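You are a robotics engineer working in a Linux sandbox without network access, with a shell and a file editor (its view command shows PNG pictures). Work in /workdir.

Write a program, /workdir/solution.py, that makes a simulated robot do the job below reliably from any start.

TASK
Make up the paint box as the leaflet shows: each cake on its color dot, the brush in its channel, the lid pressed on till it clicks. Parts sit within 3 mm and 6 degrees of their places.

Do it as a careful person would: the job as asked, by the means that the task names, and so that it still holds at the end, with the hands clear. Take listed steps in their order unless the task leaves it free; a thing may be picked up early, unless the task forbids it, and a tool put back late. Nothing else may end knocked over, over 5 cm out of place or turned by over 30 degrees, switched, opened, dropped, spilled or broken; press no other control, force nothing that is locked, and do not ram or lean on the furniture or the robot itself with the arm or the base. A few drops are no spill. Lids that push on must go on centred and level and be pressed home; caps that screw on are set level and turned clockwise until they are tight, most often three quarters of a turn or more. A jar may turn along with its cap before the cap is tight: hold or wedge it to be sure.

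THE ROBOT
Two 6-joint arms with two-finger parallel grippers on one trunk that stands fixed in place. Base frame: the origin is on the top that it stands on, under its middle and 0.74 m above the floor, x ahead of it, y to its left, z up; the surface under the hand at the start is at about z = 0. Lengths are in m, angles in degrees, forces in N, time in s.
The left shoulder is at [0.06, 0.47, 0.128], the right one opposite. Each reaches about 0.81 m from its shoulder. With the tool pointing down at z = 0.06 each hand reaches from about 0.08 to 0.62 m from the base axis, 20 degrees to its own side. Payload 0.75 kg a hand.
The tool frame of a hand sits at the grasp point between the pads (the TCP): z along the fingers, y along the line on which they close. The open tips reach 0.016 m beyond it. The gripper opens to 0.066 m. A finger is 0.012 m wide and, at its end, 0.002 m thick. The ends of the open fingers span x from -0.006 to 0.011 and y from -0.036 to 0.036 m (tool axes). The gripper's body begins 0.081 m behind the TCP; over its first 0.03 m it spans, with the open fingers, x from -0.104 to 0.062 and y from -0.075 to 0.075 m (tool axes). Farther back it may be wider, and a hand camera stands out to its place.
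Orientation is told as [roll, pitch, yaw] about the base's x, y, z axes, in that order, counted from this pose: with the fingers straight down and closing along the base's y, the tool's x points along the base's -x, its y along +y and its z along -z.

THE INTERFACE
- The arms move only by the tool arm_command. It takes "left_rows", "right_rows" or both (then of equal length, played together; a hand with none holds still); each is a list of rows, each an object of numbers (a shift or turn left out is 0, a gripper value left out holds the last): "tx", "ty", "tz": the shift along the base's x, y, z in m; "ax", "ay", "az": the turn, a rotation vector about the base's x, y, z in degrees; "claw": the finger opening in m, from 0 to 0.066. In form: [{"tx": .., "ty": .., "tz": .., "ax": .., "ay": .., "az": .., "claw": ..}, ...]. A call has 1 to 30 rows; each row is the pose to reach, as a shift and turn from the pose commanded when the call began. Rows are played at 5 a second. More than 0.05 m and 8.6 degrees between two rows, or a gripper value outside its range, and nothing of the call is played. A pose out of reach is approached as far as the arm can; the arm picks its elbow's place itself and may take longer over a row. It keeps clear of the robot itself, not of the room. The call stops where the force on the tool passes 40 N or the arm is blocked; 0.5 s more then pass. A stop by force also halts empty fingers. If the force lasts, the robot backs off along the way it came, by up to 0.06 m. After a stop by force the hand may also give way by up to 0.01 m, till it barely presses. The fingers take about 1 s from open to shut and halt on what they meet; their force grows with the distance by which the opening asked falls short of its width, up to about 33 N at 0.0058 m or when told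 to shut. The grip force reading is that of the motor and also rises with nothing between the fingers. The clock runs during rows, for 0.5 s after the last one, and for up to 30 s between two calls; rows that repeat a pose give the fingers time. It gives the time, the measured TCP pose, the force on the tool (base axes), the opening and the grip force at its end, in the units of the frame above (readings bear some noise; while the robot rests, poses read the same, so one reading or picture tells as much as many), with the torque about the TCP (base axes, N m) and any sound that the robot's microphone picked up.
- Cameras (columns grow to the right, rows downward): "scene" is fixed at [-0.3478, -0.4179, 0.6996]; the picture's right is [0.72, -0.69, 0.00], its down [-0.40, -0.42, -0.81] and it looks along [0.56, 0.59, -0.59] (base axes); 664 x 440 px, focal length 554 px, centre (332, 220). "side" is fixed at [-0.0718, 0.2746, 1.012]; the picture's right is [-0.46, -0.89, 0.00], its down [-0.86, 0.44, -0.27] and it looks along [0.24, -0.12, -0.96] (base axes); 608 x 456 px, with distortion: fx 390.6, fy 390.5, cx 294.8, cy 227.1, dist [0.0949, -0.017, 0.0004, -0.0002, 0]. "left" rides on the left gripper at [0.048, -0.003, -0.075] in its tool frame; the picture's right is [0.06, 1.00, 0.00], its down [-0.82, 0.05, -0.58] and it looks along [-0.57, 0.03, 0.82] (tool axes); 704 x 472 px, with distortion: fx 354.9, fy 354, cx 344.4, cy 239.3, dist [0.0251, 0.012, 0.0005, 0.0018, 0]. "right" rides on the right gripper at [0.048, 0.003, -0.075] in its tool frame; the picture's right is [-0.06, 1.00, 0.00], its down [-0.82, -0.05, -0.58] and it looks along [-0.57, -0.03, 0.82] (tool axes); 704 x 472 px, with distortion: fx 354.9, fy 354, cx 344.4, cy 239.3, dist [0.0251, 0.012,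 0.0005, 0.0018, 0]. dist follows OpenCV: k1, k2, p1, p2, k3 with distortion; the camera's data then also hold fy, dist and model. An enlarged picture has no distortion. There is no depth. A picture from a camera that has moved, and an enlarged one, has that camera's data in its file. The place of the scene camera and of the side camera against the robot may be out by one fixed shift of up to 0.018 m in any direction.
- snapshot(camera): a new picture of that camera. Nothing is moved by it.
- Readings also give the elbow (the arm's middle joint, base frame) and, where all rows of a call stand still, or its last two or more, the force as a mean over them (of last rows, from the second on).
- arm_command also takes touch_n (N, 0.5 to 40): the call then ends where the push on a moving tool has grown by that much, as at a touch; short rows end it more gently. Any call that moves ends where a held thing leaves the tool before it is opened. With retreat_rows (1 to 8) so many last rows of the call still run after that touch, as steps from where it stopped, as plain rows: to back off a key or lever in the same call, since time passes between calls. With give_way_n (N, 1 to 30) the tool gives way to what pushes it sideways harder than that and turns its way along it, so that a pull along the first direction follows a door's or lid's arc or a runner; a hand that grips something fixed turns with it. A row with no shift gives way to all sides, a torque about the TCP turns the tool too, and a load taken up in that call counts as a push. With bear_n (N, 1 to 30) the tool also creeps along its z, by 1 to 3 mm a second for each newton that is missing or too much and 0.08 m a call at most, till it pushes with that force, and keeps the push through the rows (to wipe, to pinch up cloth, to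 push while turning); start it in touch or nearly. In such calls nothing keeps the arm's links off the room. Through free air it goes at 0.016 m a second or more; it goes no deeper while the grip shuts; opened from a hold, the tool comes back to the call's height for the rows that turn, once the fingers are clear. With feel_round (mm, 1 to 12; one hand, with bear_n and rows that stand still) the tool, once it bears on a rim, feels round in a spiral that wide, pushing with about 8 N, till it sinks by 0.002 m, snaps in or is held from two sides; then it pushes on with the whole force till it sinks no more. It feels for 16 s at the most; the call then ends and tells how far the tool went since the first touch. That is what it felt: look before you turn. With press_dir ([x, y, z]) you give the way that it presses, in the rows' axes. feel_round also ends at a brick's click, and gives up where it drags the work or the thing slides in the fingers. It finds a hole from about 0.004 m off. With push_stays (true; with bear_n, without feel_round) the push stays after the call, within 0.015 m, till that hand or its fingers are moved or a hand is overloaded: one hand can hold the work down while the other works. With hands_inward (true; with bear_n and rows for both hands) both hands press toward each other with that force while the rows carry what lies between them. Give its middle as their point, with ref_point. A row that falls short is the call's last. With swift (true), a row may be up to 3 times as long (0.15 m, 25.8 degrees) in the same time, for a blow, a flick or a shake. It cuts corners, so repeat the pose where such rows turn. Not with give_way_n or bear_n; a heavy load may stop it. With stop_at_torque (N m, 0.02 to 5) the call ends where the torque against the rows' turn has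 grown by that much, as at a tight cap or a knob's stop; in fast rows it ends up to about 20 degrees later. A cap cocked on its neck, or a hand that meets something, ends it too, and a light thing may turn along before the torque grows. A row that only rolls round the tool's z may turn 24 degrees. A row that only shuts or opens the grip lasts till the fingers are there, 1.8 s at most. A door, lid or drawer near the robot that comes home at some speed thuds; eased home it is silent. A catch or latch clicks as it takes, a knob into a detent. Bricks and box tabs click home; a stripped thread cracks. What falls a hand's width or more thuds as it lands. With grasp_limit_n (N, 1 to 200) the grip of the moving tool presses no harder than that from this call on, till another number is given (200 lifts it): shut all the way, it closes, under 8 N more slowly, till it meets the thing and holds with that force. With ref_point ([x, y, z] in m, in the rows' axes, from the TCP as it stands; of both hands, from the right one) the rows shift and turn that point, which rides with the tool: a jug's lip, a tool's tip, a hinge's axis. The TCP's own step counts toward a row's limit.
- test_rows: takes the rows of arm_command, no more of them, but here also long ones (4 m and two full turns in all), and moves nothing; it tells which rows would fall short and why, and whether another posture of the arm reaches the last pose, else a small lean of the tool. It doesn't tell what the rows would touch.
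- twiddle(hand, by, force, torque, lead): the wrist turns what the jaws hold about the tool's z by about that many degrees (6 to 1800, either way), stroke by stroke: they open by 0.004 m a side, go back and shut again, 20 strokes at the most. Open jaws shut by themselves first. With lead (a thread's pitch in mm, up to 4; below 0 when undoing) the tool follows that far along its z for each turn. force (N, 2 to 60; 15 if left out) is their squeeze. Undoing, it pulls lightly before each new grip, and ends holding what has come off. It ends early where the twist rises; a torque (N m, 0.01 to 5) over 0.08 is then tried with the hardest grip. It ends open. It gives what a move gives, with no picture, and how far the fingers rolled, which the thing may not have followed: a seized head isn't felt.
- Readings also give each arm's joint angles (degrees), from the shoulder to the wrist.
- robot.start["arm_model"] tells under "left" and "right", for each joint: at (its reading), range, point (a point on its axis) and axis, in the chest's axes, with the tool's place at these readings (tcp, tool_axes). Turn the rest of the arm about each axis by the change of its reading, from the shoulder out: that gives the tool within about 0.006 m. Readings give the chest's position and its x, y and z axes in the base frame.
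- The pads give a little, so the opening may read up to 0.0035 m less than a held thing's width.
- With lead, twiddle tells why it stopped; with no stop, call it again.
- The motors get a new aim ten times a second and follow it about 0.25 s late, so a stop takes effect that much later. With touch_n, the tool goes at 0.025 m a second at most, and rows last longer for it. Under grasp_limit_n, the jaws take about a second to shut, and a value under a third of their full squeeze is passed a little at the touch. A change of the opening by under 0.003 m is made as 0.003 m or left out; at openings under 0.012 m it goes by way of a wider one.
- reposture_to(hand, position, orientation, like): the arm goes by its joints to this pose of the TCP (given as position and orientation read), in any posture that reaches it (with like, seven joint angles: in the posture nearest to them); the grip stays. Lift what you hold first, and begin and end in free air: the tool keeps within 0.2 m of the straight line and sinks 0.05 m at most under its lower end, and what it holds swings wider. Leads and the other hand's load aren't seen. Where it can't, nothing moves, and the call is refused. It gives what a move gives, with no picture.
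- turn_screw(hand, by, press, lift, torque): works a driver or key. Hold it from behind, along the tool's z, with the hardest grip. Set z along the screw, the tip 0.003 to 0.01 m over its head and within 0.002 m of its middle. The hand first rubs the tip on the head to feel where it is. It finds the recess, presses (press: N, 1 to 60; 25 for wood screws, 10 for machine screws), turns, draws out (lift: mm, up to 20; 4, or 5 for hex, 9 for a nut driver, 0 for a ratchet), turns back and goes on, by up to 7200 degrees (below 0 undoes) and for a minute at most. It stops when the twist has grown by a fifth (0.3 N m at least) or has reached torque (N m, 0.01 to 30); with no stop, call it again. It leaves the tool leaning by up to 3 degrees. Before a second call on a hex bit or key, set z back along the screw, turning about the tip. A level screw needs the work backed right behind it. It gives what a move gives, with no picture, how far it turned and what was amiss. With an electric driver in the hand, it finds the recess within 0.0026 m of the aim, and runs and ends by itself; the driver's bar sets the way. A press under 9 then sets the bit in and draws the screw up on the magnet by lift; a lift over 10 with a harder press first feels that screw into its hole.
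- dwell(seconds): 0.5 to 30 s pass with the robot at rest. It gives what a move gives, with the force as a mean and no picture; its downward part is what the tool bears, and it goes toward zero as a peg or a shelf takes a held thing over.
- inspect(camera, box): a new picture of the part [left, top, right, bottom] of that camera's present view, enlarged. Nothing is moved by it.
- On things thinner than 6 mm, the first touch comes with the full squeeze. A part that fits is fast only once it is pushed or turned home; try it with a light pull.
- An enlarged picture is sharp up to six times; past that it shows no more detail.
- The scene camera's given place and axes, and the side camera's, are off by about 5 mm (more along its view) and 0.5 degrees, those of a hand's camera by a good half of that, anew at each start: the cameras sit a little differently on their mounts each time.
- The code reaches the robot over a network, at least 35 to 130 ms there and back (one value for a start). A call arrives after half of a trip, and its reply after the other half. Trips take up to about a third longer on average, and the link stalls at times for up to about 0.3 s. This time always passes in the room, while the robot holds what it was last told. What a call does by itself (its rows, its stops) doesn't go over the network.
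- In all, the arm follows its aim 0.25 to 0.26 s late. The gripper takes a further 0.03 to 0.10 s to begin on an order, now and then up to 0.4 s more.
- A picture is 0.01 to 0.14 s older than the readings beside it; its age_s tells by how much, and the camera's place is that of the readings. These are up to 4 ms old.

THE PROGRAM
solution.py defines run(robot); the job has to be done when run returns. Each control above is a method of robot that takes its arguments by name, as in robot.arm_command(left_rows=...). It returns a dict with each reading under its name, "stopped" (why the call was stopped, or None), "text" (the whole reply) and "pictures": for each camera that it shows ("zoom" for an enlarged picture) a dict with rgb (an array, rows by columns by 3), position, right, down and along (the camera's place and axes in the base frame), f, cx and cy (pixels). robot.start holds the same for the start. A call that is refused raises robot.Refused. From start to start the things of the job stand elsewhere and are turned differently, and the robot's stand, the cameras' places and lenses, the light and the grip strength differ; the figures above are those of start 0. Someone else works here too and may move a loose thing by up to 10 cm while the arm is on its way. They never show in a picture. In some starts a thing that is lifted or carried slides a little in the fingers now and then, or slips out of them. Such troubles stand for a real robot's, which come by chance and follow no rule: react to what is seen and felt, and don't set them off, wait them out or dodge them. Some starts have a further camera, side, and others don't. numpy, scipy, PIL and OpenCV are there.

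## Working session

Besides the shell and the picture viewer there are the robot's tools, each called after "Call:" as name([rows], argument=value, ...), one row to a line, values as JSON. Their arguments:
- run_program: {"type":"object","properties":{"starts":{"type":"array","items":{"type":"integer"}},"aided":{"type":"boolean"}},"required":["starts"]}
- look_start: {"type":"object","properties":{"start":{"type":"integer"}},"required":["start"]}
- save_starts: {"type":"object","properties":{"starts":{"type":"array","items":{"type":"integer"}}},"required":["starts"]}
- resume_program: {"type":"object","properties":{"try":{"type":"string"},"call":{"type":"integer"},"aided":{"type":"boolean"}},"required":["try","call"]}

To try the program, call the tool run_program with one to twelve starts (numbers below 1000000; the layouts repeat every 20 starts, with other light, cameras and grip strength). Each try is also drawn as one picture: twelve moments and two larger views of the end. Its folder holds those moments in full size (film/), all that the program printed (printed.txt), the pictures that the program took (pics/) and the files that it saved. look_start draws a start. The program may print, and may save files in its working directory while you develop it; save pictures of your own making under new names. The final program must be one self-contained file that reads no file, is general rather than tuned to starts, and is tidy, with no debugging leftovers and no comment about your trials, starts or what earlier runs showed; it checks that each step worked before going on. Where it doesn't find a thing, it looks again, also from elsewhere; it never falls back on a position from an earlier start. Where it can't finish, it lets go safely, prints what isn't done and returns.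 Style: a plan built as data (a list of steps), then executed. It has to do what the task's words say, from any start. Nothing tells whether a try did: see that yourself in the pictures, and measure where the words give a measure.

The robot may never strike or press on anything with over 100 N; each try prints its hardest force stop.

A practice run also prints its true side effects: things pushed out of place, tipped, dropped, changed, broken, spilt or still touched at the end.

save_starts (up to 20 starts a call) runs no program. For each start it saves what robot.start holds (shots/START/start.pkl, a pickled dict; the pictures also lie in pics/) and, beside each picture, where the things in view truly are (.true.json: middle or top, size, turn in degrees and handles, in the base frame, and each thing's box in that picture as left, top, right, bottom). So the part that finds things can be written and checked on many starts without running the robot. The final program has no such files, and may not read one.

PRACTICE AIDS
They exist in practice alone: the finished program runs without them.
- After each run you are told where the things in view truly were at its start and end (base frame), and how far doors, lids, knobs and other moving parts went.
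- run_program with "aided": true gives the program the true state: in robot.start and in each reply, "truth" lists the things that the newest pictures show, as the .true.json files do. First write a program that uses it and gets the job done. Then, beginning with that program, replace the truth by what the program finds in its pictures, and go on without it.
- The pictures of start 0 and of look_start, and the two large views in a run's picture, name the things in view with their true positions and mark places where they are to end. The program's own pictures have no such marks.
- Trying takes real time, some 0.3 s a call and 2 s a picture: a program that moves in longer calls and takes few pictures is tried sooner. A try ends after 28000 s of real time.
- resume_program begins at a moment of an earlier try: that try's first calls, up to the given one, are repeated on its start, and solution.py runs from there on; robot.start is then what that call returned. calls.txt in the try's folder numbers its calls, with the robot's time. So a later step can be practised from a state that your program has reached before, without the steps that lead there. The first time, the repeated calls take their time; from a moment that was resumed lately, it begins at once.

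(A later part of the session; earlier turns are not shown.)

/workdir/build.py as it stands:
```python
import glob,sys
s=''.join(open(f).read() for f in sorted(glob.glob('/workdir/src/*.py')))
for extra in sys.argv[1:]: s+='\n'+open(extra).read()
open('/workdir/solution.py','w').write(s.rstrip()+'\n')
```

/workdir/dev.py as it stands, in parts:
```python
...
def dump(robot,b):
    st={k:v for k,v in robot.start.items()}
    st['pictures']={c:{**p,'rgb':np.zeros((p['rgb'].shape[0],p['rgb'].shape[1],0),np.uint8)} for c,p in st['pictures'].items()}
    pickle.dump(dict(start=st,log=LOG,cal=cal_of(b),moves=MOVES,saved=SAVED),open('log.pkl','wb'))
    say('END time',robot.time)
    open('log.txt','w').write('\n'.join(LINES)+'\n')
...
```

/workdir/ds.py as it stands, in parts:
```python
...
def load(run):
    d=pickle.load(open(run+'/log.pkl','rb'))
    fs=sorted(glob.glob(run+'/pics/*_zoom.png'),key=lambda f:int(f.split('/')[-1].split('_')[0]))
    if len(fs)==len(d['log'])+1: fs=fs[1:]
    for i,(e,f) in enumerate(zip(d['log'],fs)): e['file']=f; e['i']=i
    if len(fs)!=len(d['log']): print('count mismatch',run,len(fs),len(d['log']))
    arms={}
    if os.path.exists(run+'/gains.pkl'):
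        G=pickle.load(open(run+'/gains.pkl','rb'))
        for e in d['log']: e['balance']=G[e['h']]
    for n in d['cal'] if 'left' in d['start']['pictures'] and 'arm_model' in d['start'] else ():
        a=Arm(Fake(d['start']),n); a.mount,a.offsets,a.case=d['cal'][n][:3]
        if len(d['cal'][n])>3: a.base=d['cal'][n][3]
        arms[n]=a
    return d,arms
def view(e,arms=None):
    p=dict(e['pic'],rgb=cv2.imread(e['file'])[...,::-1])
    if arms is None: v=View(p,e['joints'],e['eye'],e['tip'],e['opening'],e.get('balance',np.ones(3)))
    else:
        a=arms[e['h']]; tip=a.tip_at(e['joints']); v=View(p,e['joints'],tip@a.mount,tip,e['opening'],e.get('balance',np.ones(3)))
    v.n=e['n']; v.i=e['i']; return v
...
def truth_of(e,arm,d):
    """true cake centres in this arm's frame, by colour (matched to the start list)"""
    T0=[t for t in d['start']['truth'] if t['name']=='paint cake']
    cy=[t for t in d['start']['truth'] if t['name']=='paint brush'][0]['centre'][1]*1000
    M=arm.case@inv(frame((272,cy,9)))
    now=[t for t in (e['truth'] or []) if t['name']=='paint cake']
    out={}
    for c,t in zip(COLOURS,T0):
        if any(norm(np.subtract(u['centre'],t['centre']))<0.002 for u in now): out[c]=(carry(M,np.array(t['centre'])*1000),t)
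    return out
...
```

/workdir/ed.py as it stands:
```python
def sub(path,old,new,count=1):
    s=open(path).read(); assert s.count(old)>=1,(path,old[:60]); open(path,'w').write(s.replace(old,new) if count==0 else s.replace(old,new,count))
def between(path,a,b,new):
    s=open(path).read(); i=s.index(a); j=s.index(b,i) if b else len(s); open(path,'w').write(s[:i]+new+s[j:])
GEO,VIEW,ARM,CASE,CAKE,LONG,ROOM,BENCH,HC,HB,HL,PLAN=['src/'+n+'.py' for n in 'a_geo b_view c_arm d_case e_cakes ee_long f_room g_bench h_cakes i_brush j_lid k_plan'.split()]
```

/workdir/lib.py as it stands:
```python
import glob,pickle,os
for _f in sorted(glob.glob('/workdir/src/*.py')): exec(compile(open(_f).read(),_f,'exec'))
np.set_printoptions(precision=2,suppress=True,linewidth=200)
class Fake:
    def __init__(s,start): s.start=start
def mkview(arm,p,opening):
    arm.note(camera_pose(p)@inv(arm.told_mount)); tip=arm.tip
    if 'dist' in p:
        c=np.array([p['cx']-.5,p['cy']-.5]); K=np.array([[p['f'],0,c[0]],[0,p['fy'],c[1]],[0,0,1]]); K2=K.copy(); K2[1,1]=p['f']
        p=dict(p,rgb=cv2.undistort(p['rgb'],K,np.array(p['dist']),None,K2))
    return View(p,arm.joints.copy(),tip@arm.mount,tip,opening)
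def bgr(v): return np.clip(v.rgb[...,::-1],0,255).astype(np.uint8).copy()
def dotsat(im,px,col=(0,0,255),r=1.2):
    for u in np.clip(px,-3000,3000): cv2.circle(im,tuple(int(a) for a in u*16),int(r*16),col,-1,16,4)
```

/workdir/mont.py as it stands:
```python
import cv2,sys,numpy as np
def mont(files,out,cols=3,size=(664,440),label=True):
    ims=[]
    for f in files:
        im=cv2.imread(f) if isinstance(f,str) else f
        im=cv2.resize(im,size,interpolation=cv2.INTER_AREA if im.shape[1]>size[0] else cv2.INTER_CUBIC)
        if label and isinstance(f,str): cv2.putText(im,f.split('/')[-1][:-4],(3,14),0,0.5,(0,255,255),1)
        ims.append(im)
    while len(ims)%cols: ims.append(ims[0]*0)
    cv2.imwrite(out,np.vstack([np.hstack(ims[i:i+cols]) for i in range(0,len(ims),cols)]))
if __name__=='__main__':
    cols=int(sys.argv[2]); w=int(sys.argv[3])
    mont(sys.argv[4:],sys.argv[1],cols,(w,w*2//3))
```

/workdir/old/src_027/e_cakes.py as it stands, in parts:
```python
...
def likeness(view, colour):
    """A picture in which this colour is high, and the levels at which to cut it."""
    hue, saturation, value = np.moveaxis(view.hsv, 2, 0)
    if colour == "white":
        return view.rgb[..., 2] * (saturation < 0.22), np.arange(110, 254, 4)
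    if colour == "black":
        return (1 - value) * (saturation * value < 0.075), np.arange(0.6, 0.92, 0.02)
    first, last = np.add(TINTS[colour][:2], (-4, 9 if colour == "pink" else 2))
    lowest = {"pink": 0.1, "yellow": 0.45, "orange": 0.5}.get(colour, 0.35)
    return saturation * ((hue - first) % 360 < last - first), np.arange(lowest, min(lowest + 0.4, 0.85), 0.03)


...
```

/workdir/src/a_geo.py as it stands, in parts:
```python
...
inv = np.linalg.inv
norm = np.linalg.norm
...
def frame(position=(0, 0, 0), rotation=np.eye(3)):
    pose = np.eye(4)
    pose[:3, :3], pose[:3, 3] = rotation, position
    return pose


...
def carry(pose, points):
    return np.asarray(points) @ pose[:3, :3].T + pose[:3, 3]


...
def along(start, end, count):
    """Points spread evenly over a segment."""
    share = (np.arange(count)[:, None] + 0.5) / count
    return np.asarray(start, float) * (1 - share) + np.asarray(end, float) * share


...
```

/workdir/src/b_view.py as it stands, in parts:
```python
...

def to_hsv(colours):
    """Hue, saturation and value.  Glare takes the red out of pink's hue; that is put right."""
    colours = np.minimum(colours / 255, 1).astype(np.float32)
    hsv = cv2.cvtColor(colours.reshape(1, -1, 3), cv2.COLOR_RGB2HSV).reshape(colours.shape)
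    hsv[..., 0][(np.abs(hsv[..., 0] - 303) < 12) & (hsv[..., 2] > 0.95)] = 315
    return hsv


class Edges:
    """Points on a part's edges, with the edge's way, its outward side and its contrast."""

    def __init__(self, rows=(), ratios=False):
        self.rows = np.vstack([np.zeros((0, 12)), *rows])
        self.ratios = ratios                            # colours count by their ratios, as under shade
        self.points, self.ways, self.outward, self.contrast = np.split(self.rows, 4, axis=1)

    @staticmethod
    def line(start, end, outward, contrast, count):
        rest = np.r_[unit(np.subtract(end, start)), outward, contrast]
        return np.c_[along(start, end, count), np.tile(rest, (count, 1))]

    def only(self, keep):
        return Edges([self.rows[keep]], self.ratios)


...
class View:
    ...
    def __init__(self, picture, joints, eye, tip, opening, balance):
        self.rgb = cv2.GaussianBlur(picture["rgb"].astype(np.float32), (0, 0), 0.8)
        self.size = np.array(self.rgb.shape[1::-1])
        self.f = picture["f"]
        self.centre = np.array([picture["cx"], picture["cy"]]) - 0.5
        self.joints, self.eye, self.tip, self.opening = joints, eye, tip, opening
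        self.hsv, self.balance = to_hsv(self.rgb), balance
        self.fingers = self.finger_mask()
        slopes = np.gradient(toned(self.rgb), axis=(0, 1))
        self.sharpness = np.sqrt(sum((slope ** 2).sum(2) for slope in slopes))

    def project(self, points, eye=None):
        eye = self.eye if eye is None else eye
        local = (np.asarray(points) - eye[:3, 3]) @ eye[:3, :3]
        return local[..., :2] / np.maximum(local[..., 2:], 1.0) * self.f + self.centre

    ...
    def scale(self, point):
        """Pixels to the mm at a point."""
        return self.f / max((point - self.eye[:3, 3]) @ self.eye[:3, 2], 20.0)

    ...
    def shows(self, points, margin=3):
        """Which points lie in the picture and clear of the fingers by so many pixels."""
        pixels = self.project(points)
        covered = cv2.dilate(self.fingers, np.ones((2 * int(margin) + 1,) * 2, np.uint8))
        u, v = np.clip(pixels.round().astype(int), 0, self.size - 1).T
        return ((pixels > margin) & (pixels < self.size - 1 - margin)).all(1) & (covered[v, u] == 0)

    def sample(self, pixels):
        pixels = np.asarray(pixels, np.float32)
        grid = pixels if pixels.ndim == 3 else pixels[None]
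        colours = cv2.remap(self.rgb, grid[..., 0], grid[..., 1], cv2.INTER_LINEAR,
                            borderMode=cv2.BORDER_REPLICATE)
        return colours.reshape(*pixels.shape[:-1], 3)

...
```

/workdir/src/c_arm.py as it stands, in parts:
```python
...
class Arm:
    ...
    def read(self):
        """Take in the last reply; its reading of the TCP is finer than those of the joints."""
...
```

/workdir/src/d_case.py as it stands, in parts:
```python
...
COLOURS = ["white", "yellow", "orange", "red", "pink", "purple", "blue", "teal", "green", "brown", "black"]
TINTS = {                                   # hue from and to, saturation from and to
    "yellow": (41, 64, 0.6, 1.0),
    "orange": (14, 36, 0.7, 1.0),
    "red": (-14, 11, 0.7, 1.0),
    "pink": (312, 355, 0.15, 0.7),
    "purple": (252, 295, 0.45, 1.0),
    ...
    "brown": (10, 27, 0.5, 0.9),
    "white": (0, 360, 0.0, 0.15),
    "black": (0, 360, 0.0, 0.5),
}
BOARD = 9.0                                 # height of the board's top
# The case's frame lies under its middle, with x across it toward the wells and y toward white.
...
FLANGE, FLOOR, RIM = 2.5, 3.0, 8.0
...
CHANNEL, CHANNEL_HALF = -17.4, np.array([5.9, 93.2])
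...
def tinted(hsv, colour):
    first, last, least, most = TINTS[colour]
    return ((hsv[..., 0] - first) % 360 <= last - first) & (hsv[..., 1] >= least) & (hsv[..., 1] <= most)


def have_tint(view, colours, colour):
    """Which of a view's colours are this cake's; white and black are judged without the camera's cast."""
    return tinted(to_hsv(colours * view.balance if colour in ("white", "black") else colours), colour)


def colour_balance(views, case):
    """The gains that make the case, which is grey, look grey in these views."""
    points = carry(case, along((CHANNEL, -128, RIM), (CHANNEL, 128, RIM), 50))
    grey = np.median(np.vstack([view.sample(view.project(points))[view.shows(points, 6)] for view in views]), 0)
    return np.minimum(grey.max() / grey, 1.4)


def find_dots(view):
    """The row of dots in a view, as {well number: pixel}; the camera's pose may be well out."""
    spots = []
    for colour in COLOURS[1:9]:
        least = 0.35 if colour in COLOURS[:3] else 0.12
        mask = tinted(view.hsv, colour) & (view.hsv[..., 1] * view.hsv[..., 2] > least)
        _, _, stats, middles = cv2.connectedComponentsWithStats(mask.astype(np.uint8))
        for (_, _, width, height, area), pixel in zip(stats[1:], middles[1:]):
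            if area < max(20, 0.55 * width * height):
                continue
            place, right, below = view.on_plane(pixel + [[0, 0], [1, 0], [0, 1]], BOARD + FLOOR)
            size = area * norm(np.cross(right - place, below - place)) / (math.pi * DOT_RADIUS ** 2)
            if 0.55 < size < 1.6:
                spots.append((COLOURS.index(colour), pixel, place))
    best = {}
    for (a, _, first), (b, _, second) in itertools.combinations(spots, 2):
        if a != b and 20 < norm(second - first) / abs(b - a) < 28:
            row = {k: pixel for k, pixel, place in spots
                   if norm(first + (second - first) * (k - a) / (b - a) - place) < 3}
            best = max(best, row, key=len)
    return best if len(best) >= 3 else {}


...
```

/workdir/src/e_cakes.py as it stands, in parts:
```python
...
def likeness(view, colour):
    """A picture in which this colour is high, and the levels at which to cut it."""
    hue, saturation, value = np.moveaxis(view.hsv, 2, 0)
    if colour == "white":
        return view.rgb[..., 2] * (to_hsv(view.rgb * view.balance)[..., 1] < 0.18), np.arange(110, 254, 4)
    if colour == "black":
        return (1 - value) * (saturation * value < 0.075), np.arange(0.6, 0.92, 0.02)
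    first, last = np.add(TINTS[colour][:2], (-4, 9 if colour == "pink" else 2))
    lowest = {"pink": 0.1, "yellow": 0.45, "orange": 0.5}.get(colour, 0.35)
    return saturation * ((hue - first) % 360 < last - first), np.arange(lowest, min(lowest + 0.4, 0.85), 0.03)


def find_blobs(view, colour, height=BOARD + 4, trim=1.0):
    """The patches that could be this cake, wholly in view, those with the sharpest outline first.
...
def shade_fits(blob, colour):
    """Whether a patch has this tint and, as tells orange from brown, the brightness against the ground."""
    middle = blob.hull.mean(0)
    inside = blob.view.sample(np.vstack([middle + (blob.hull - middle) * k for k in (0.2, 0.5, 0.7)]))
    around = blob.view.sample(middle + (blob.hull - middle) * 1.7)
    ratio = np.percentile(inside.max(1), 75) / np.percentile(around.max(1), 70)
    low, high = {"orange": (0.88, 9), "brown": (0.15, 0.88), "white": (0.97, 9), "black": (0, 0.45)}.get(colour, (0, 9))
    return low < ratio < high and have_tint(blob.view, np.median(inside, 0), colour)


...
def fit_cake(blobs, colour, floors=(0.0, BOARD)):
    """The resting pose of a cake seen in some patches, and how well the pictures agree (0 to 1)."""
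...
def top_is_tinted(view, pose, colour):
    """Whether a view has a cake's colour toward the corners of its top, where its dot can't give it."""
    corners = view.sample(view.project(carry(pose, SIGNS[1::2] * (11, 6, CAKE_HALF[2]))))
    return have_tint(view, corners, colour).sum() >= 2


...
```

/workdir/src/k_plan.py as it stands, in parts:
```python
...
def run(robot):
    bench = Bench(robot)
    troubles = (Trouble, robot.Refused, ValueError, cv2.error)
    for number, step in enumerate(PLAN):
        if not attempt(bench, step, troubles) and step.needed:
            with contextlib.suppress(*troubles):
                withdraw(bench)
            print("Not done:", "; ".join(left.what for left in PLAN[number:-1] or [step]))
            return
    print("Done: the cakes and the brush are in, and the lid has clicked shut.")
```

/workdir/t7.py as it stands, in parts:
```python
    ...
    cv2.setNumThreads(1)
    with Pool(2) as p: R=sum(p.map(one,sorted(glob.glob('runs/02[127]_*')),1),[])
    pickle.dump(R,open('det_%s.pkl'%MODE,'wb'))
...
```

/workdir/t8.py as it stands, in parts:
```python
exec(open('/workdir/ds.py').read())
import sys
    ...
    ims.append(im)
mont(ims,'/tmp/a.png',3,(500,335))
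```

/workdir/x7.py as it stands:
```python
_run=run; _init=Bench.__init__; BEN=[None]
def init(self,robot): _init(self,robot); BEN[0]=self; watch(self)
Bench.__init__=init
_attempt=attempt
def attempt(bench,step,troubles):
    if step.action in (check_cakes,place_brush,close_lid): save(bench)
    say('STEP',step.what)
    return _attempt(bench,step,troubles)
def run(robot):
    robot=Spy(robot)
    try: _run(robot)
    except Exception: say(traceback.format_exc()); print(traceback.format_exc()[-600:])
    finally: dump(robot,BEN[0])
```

```bash
cd /workdir && export OMP_NUM_THREADS=1 OPENBLAS_NUM_THREADS=1; python3 - <<'E'
exec(open('ed.py').read())
sub(VIEW,'''        self.rgb = cv2.GaussianBlur(picture["rgb"].astype(np.float32), (0, 0), 0.8)''','''        self.rgb = cv2.GaussianBlur(np.minimum(picture["rgb"] * balance, 255).astype(np.float32), (0, 0), 0.8)''')
sub(VIEW,"self.hsv, self.balance = to_hsv(self.rgb), balance","self.hsv = to_hsv(self.rgb)")
between(VIEW,"def to_hsv(colours):","class Edges:",'''def to_hsv(colours):
    """Hue, saturation and value.  Glare takes the red out of pink's hue; that is put right."""
    hsv = cv2.cvtColor(colours.reshape(1, -1, 3) / 255, cv2.COLOR_RGB2HSV).reshape(colours.shape)
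    hsv[..., 0][(np.abs(hsv[..., 0] - 302) < 14) & (hsv[..., 2] > 0.92)] = 316
    return hsv


''')
between(CASE,"def have_tint(","def find_dots",'''def colour_balance(views, case):
    """The gains that give the grey case, as these views show it, the colour for which the tints are meant."""
    points = carry(case, along((CHANNEL, -128, RIM), (CHANNEL, 128, RIM), 50))
    gains = GREY / np.median(np.vstack([view.sample(view.project(points))[view.shows(points, 6)] for view in views]), 0)
    return np.minimum(gains / gains.min(), 1.4)


''')
sub(CASE,"BOARD = 9.0 ","GREY = np.array([1.03, 1.0, 0.96])          # in warm room light\nBOARD = 9.0 ")
sub(CASE,'"yellow": (41, 64, 0.6, 1.0)','"yellow": (41, 76, 0.5, 1.0)')
sub(CASE,'"white": (0, 360, 0.0, 0.15)','"white": (0, 360, 0.0, 0.17)')
sub(CAKE,"(to_hsv(view.rgb * view.balance)[..., 1] < 0.18)","(saturation < 0.22)")
sub(CAKE,"have_tint(blob.view, np.median(inside, 0), colour)","tinted(to_hsv(np.median(inside, 0)), colour)")
sub(CAKE,"have_tint(view, corners, colour)","tinted(to_hsv(corners), colour)")
sub('ds.py',"e['balance']=G[e['h']]","g=G[e['h']]*GREY; e['balance']=g/g.min()")
sub('t7.py',"sorted(glob.glob('runs/02[127]_*'))","sorted(glob.glob('runs/02[127]_*')+glob.glob('runs/030_*'))")
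E
python3 - <<'E'
import glob,pickle
for r in glob.glob('/workdir/runs/030_*'):
    d=pickle.load(open(r+'/log.pkl','rb')); pickle.dump({e['h']:e['balance'] for e in d['log']},open(r+'/gains.pkl','wb'))
E
python3 t7.py new
```

```text
white   recall 79/86 false 20 | runs: none ['60', '80'] wrong ['40']
yellow  recall 115/123 false 8 | runs: none [] wrong ['52']
orange  recall 121/121 false 0 | runs: none [] wrong []
red     recall 110/119 false 16 | runs: none [] wrong []
pink    recall 109/126 false 9 | runs: none [] wrong ['63']
purple  recall 110/116 false 6 | runs: none [] wrong []
blue    recall 105/114 false 13 | runs: none [] wrong ['48', '63', '83']
teal    recall 118/126 false 8 | runs: none [] wrong []
green   recall 111/123 false 13 | runs: none [] wrong ['52']
brown   recall 112/113 false 1 | runs: none [] wrong []
black   recall 113/117 false 5 | runs: none [] wrong ['40', '70']
```

```bash
cd /workdir && export OMP_NUM_THREADS=1 OPENBLAS_NUM_THREADS=1; cat > t9.py <<'E'
exec(open('/workdir/ds.py').read())
import sys
R=pickle.load(open('det_new.pkl','rb')); ims=[]; cache={}
for r in R:
    if r[2] in sys.argv[1:] and r[3] and r[4] is None:
        run=glob.glob('runs/0[23][1270]_start'+r[0])[0]
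        if run not in cache: cache={run:load(run)}
        d,arms=cache[run]; L=d['log']; e=L[r[1]]; v=view(e)
        cy=[t for t in d['start']['truth'] if t['name']=='paint brush'][0]['centre'][1]*1000
        T0=[t for t in d['start']['truth'] if t['name']=='paint cake']
        P=carry(L[30]['state']['board']@inv(frame((297,cy,4.5))),np.array(T0[COLOURS.index(r[2])]['centre'])*1000)
        u=v.project(P); k=int(40*v.scale(P)); im=cv2.copyMakeBorder(bgr(v),k,k,k,k,0)[int(u[1]):int(u[1])+2*k,int(u[0]):int(u[0])+2*k]
        im=cv2.resize(im,(180,180),interpolation=cv2.INTER_CUBIC); h=to_hsv(v.sample(v.project(P+Z*6)[None]))[0]
        bl=[b for b in find_blobs(v,r[2]) if norm((b.place-P)[:2])<30]
        cv2.putText(im,'%s/%d %s'%(r[0],r[1],' '.join('%.2f'%fit_cake([b],r[2])[1] for b in bl)),(2,12),0,.42,(0,0,0)); cv2.putText(im,'%.0f %.2f %.2f'%tuple(h),(2,175),0,.42,(0,0,0)); ims.append(im)
mont(ims,'/tmp/a.png',9,(180,180))
E
python3 t9.py white yellow red pink purple blue teal green brown black
```

```text
(no output)
```

View /tmp/a.png

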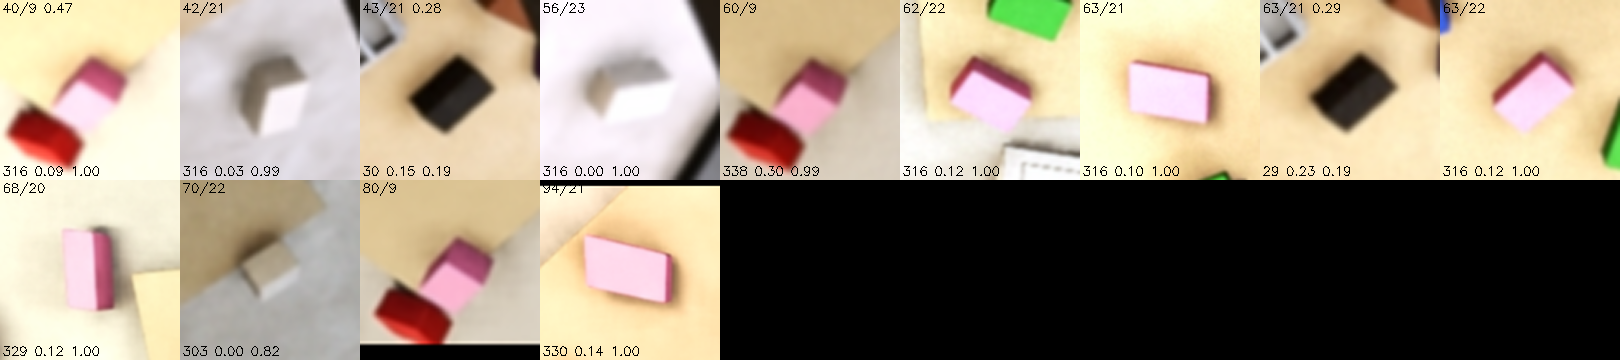

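```bash
cd /workdir && export OMP_NUM_THREADS=1 OPENBLAS_NUM_THREADS=1; python3 - <<'E'
exec(open('ed.py').read())
sub(CASE,'"pink": (312, 355, 0.15, 0.7)','"pink": (312, 355, 0.075, 0.7)')
sub(CASE,'''    return ((hsv[..., 0] - first) % 360 <= last - first) & (hsv[..., 1] >= least) & (hsv[..., 1] <= most)
''','''    fits = ((hsv[..., 0] - first) % 360 <= last - first) & (hsv[..., 1] >= least) & (hsv[..., 1] <= most)
    return fits & ~tinted(hsv, "pink") if colour == "white" else fits
''')
sub(CAKE,'{"pink": 0.1,','{"pink": 0.05,')
E
python3 t7.py new; python3 t9.py white yellow red pink purple blue teal green brown black; python3 - <<'E'
exec(open('/workdir/ds.py').read())
R=pickle.load(open('det_new.pkl','rb')); cache={}
for r in R:
    if r[4] is not None and not r[4]:
        run=glob.glob('runs/0[23][1270]_start'+r[0])[0]
        if run not in cache: cache={run:pickle.load(open(run+'/log.pkl','rb'))}
        d=cache[run]; T0=[t for t in d['start']['truth'] if t['name']=='paint cake']
        D=[norm((np.array(t['centre'])*1000-r[6])[:2]) for t in T0]
        if D[COLOURS.index(r[2])]>35: print(r[0],r[1],r[2],r[6].round(),'merit %.2f'%r[5],'near',COLOURS[np.argmin(D)] if min(D)<25 else '-')
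E
```

```text
white   recall 79/86 false 8 | runs: none ['60', '80'] wrong ['40']
yellow  recall 115/123 false 8 | runs: none [] wrong ['52']
orange  recall 121/121 false 0 | runs: none [] wrong []
red     recall 110/119 false 16 | runs: none [] wrong []
pink    recall 118/126 false 6 | runs: none [] wrong []
purple  recall 110/116 false 6 | runs: none [] wrong []
blue    recall 105/114 false 13 | runs: none [] wrong ['48', '63', '83']
teal    recall 118/126 false 8 | runs: none [] wrong []
green   recall 111/123 false 13 | runs: none [] wrong ['52']
brown   recall 112/113 false 1 | runs: none [] wrong []
black   recall 113/117 false 5 | runs: none [] wrong ['40', '70']
40 8 white [273. 187.  19.] merit 0.62 near -
41 21 white [ 258. -141.   19.] merit 0.72 near -
47 22 red [195.  -5.  17.] merit 0.67 near -
50 22 black [243.  74.  35.] merit 0.83 near -
50 23 white [335.  86.  19.] merit 0.64 near -
56 21 green [ 250. -490.   19.] merit 0.65 near -
57 11 red [202. -67.  17.] merit 0.60 near -
57 22 white [ 247. -140.   26.] merit 0.62 near -
60 11 red [195. 113.  16.] merit 0.62 near -
64 11 red [198.  30.  17.] merit 0.82 near -
68 21 white [ 253. -136.   18.] merit 0.71 near -
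69 11 red [203.  15.  17.] merit 0.62 near -
74 23 white [254. -88.  21.] merit 0.77 near -
70 8 red [188. -66.  17.] merit 0.69 near -
70 21 black [242.  78.  24.] merit 0.76 near -
77 9 red [197.  15.  17.] merit 0.63 near -
```

View /tmp/a.png

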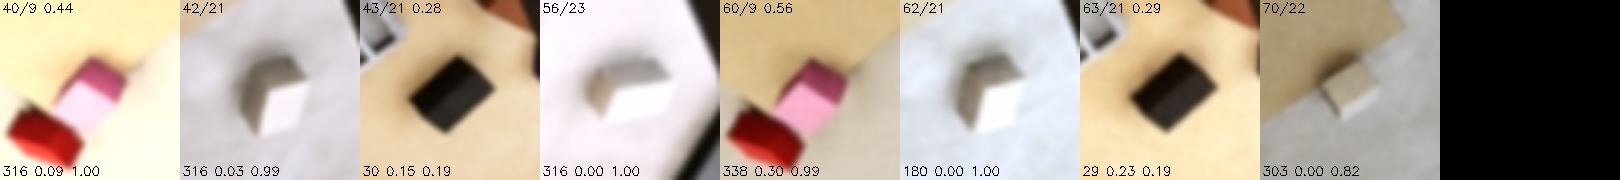

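```bash
cd /workdir && export OMP_NUM_THREADS=1 OPENBLAS_NUM_THREADS=1; python3 - <<'E'
exec(open('ed.py').read())
sub(PLAN,'''"; ".join(left.what for left in PLAN[number:-1] or [step]))''','''"; ".join(dict.fromkeys(left.what for left in PLAN[number:-1] or [step])))''')
E
sed -i 's/Pool(8)/Pool(2)/' t3.py; python3 t3.py runs/030_*; cat > t10.py <<'E'
exec(open('/workdir/ds.py').read())
import sys
from multiprocessing import Pool
def one(run):
    d,arms=load(run); L=d['log']; out=[]
    for l in open(run+'/log.txt'):
        w=l.split('|')[1].split() if '|' in l else []
        if len(w)>2 and w[1]=='find' and w[2] in('lid','brush'):
            v=view(L[int(w[0])]); p,s=(spot_lid if w[2]=='lid' else spot_brush)(v); old=float(w[-1])
            if s<old-0.05 or s<0.85: out.append((run[-2:],w[0],w[2],old,round(s,2)))
        if len(w)>2 and w[1]=='shows':
            e=L[int(w[0])]; st=L[int(w[0])+1]['state']; v=view(e); v.eye=inv(st['case'])@v.eye
            if w[2] in st['filled'] and not top_is_tinted(v,st['filled'][w[2]],w[2]): out.append((run[-2:],w[0],'tint',w[2],w[-1]))
    return out
if __name__=='__main__':
    with Pool(2) as p: print(sum(p.map(one,sys.argv[1:]),[]))
E
python3 t10.py runs/030_* runs/027_*; grep -h "shows.*False\|doubt" runs/030_*/log.txt | head
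```

```text
544 std [0.01 0.02 0.01] mean [-0.  0. -0.] share [0.63 0.73 0.81 0.91] [0.59 0.73 0.81 0.91]
70 123 [-0.01  0.   -0.    0.63  0.61  0.2   0.26]
[('69', '161', 'lid', 0.84, np.float64(0.84))]
```

```bash
cd /workdir && python3 final.py && cp solution.py old/final_032.py && python3 build.py dev.py x7.py
```

```text
once: ['run', 'numpy']
undefined: set()
2048 lines; long: []
```

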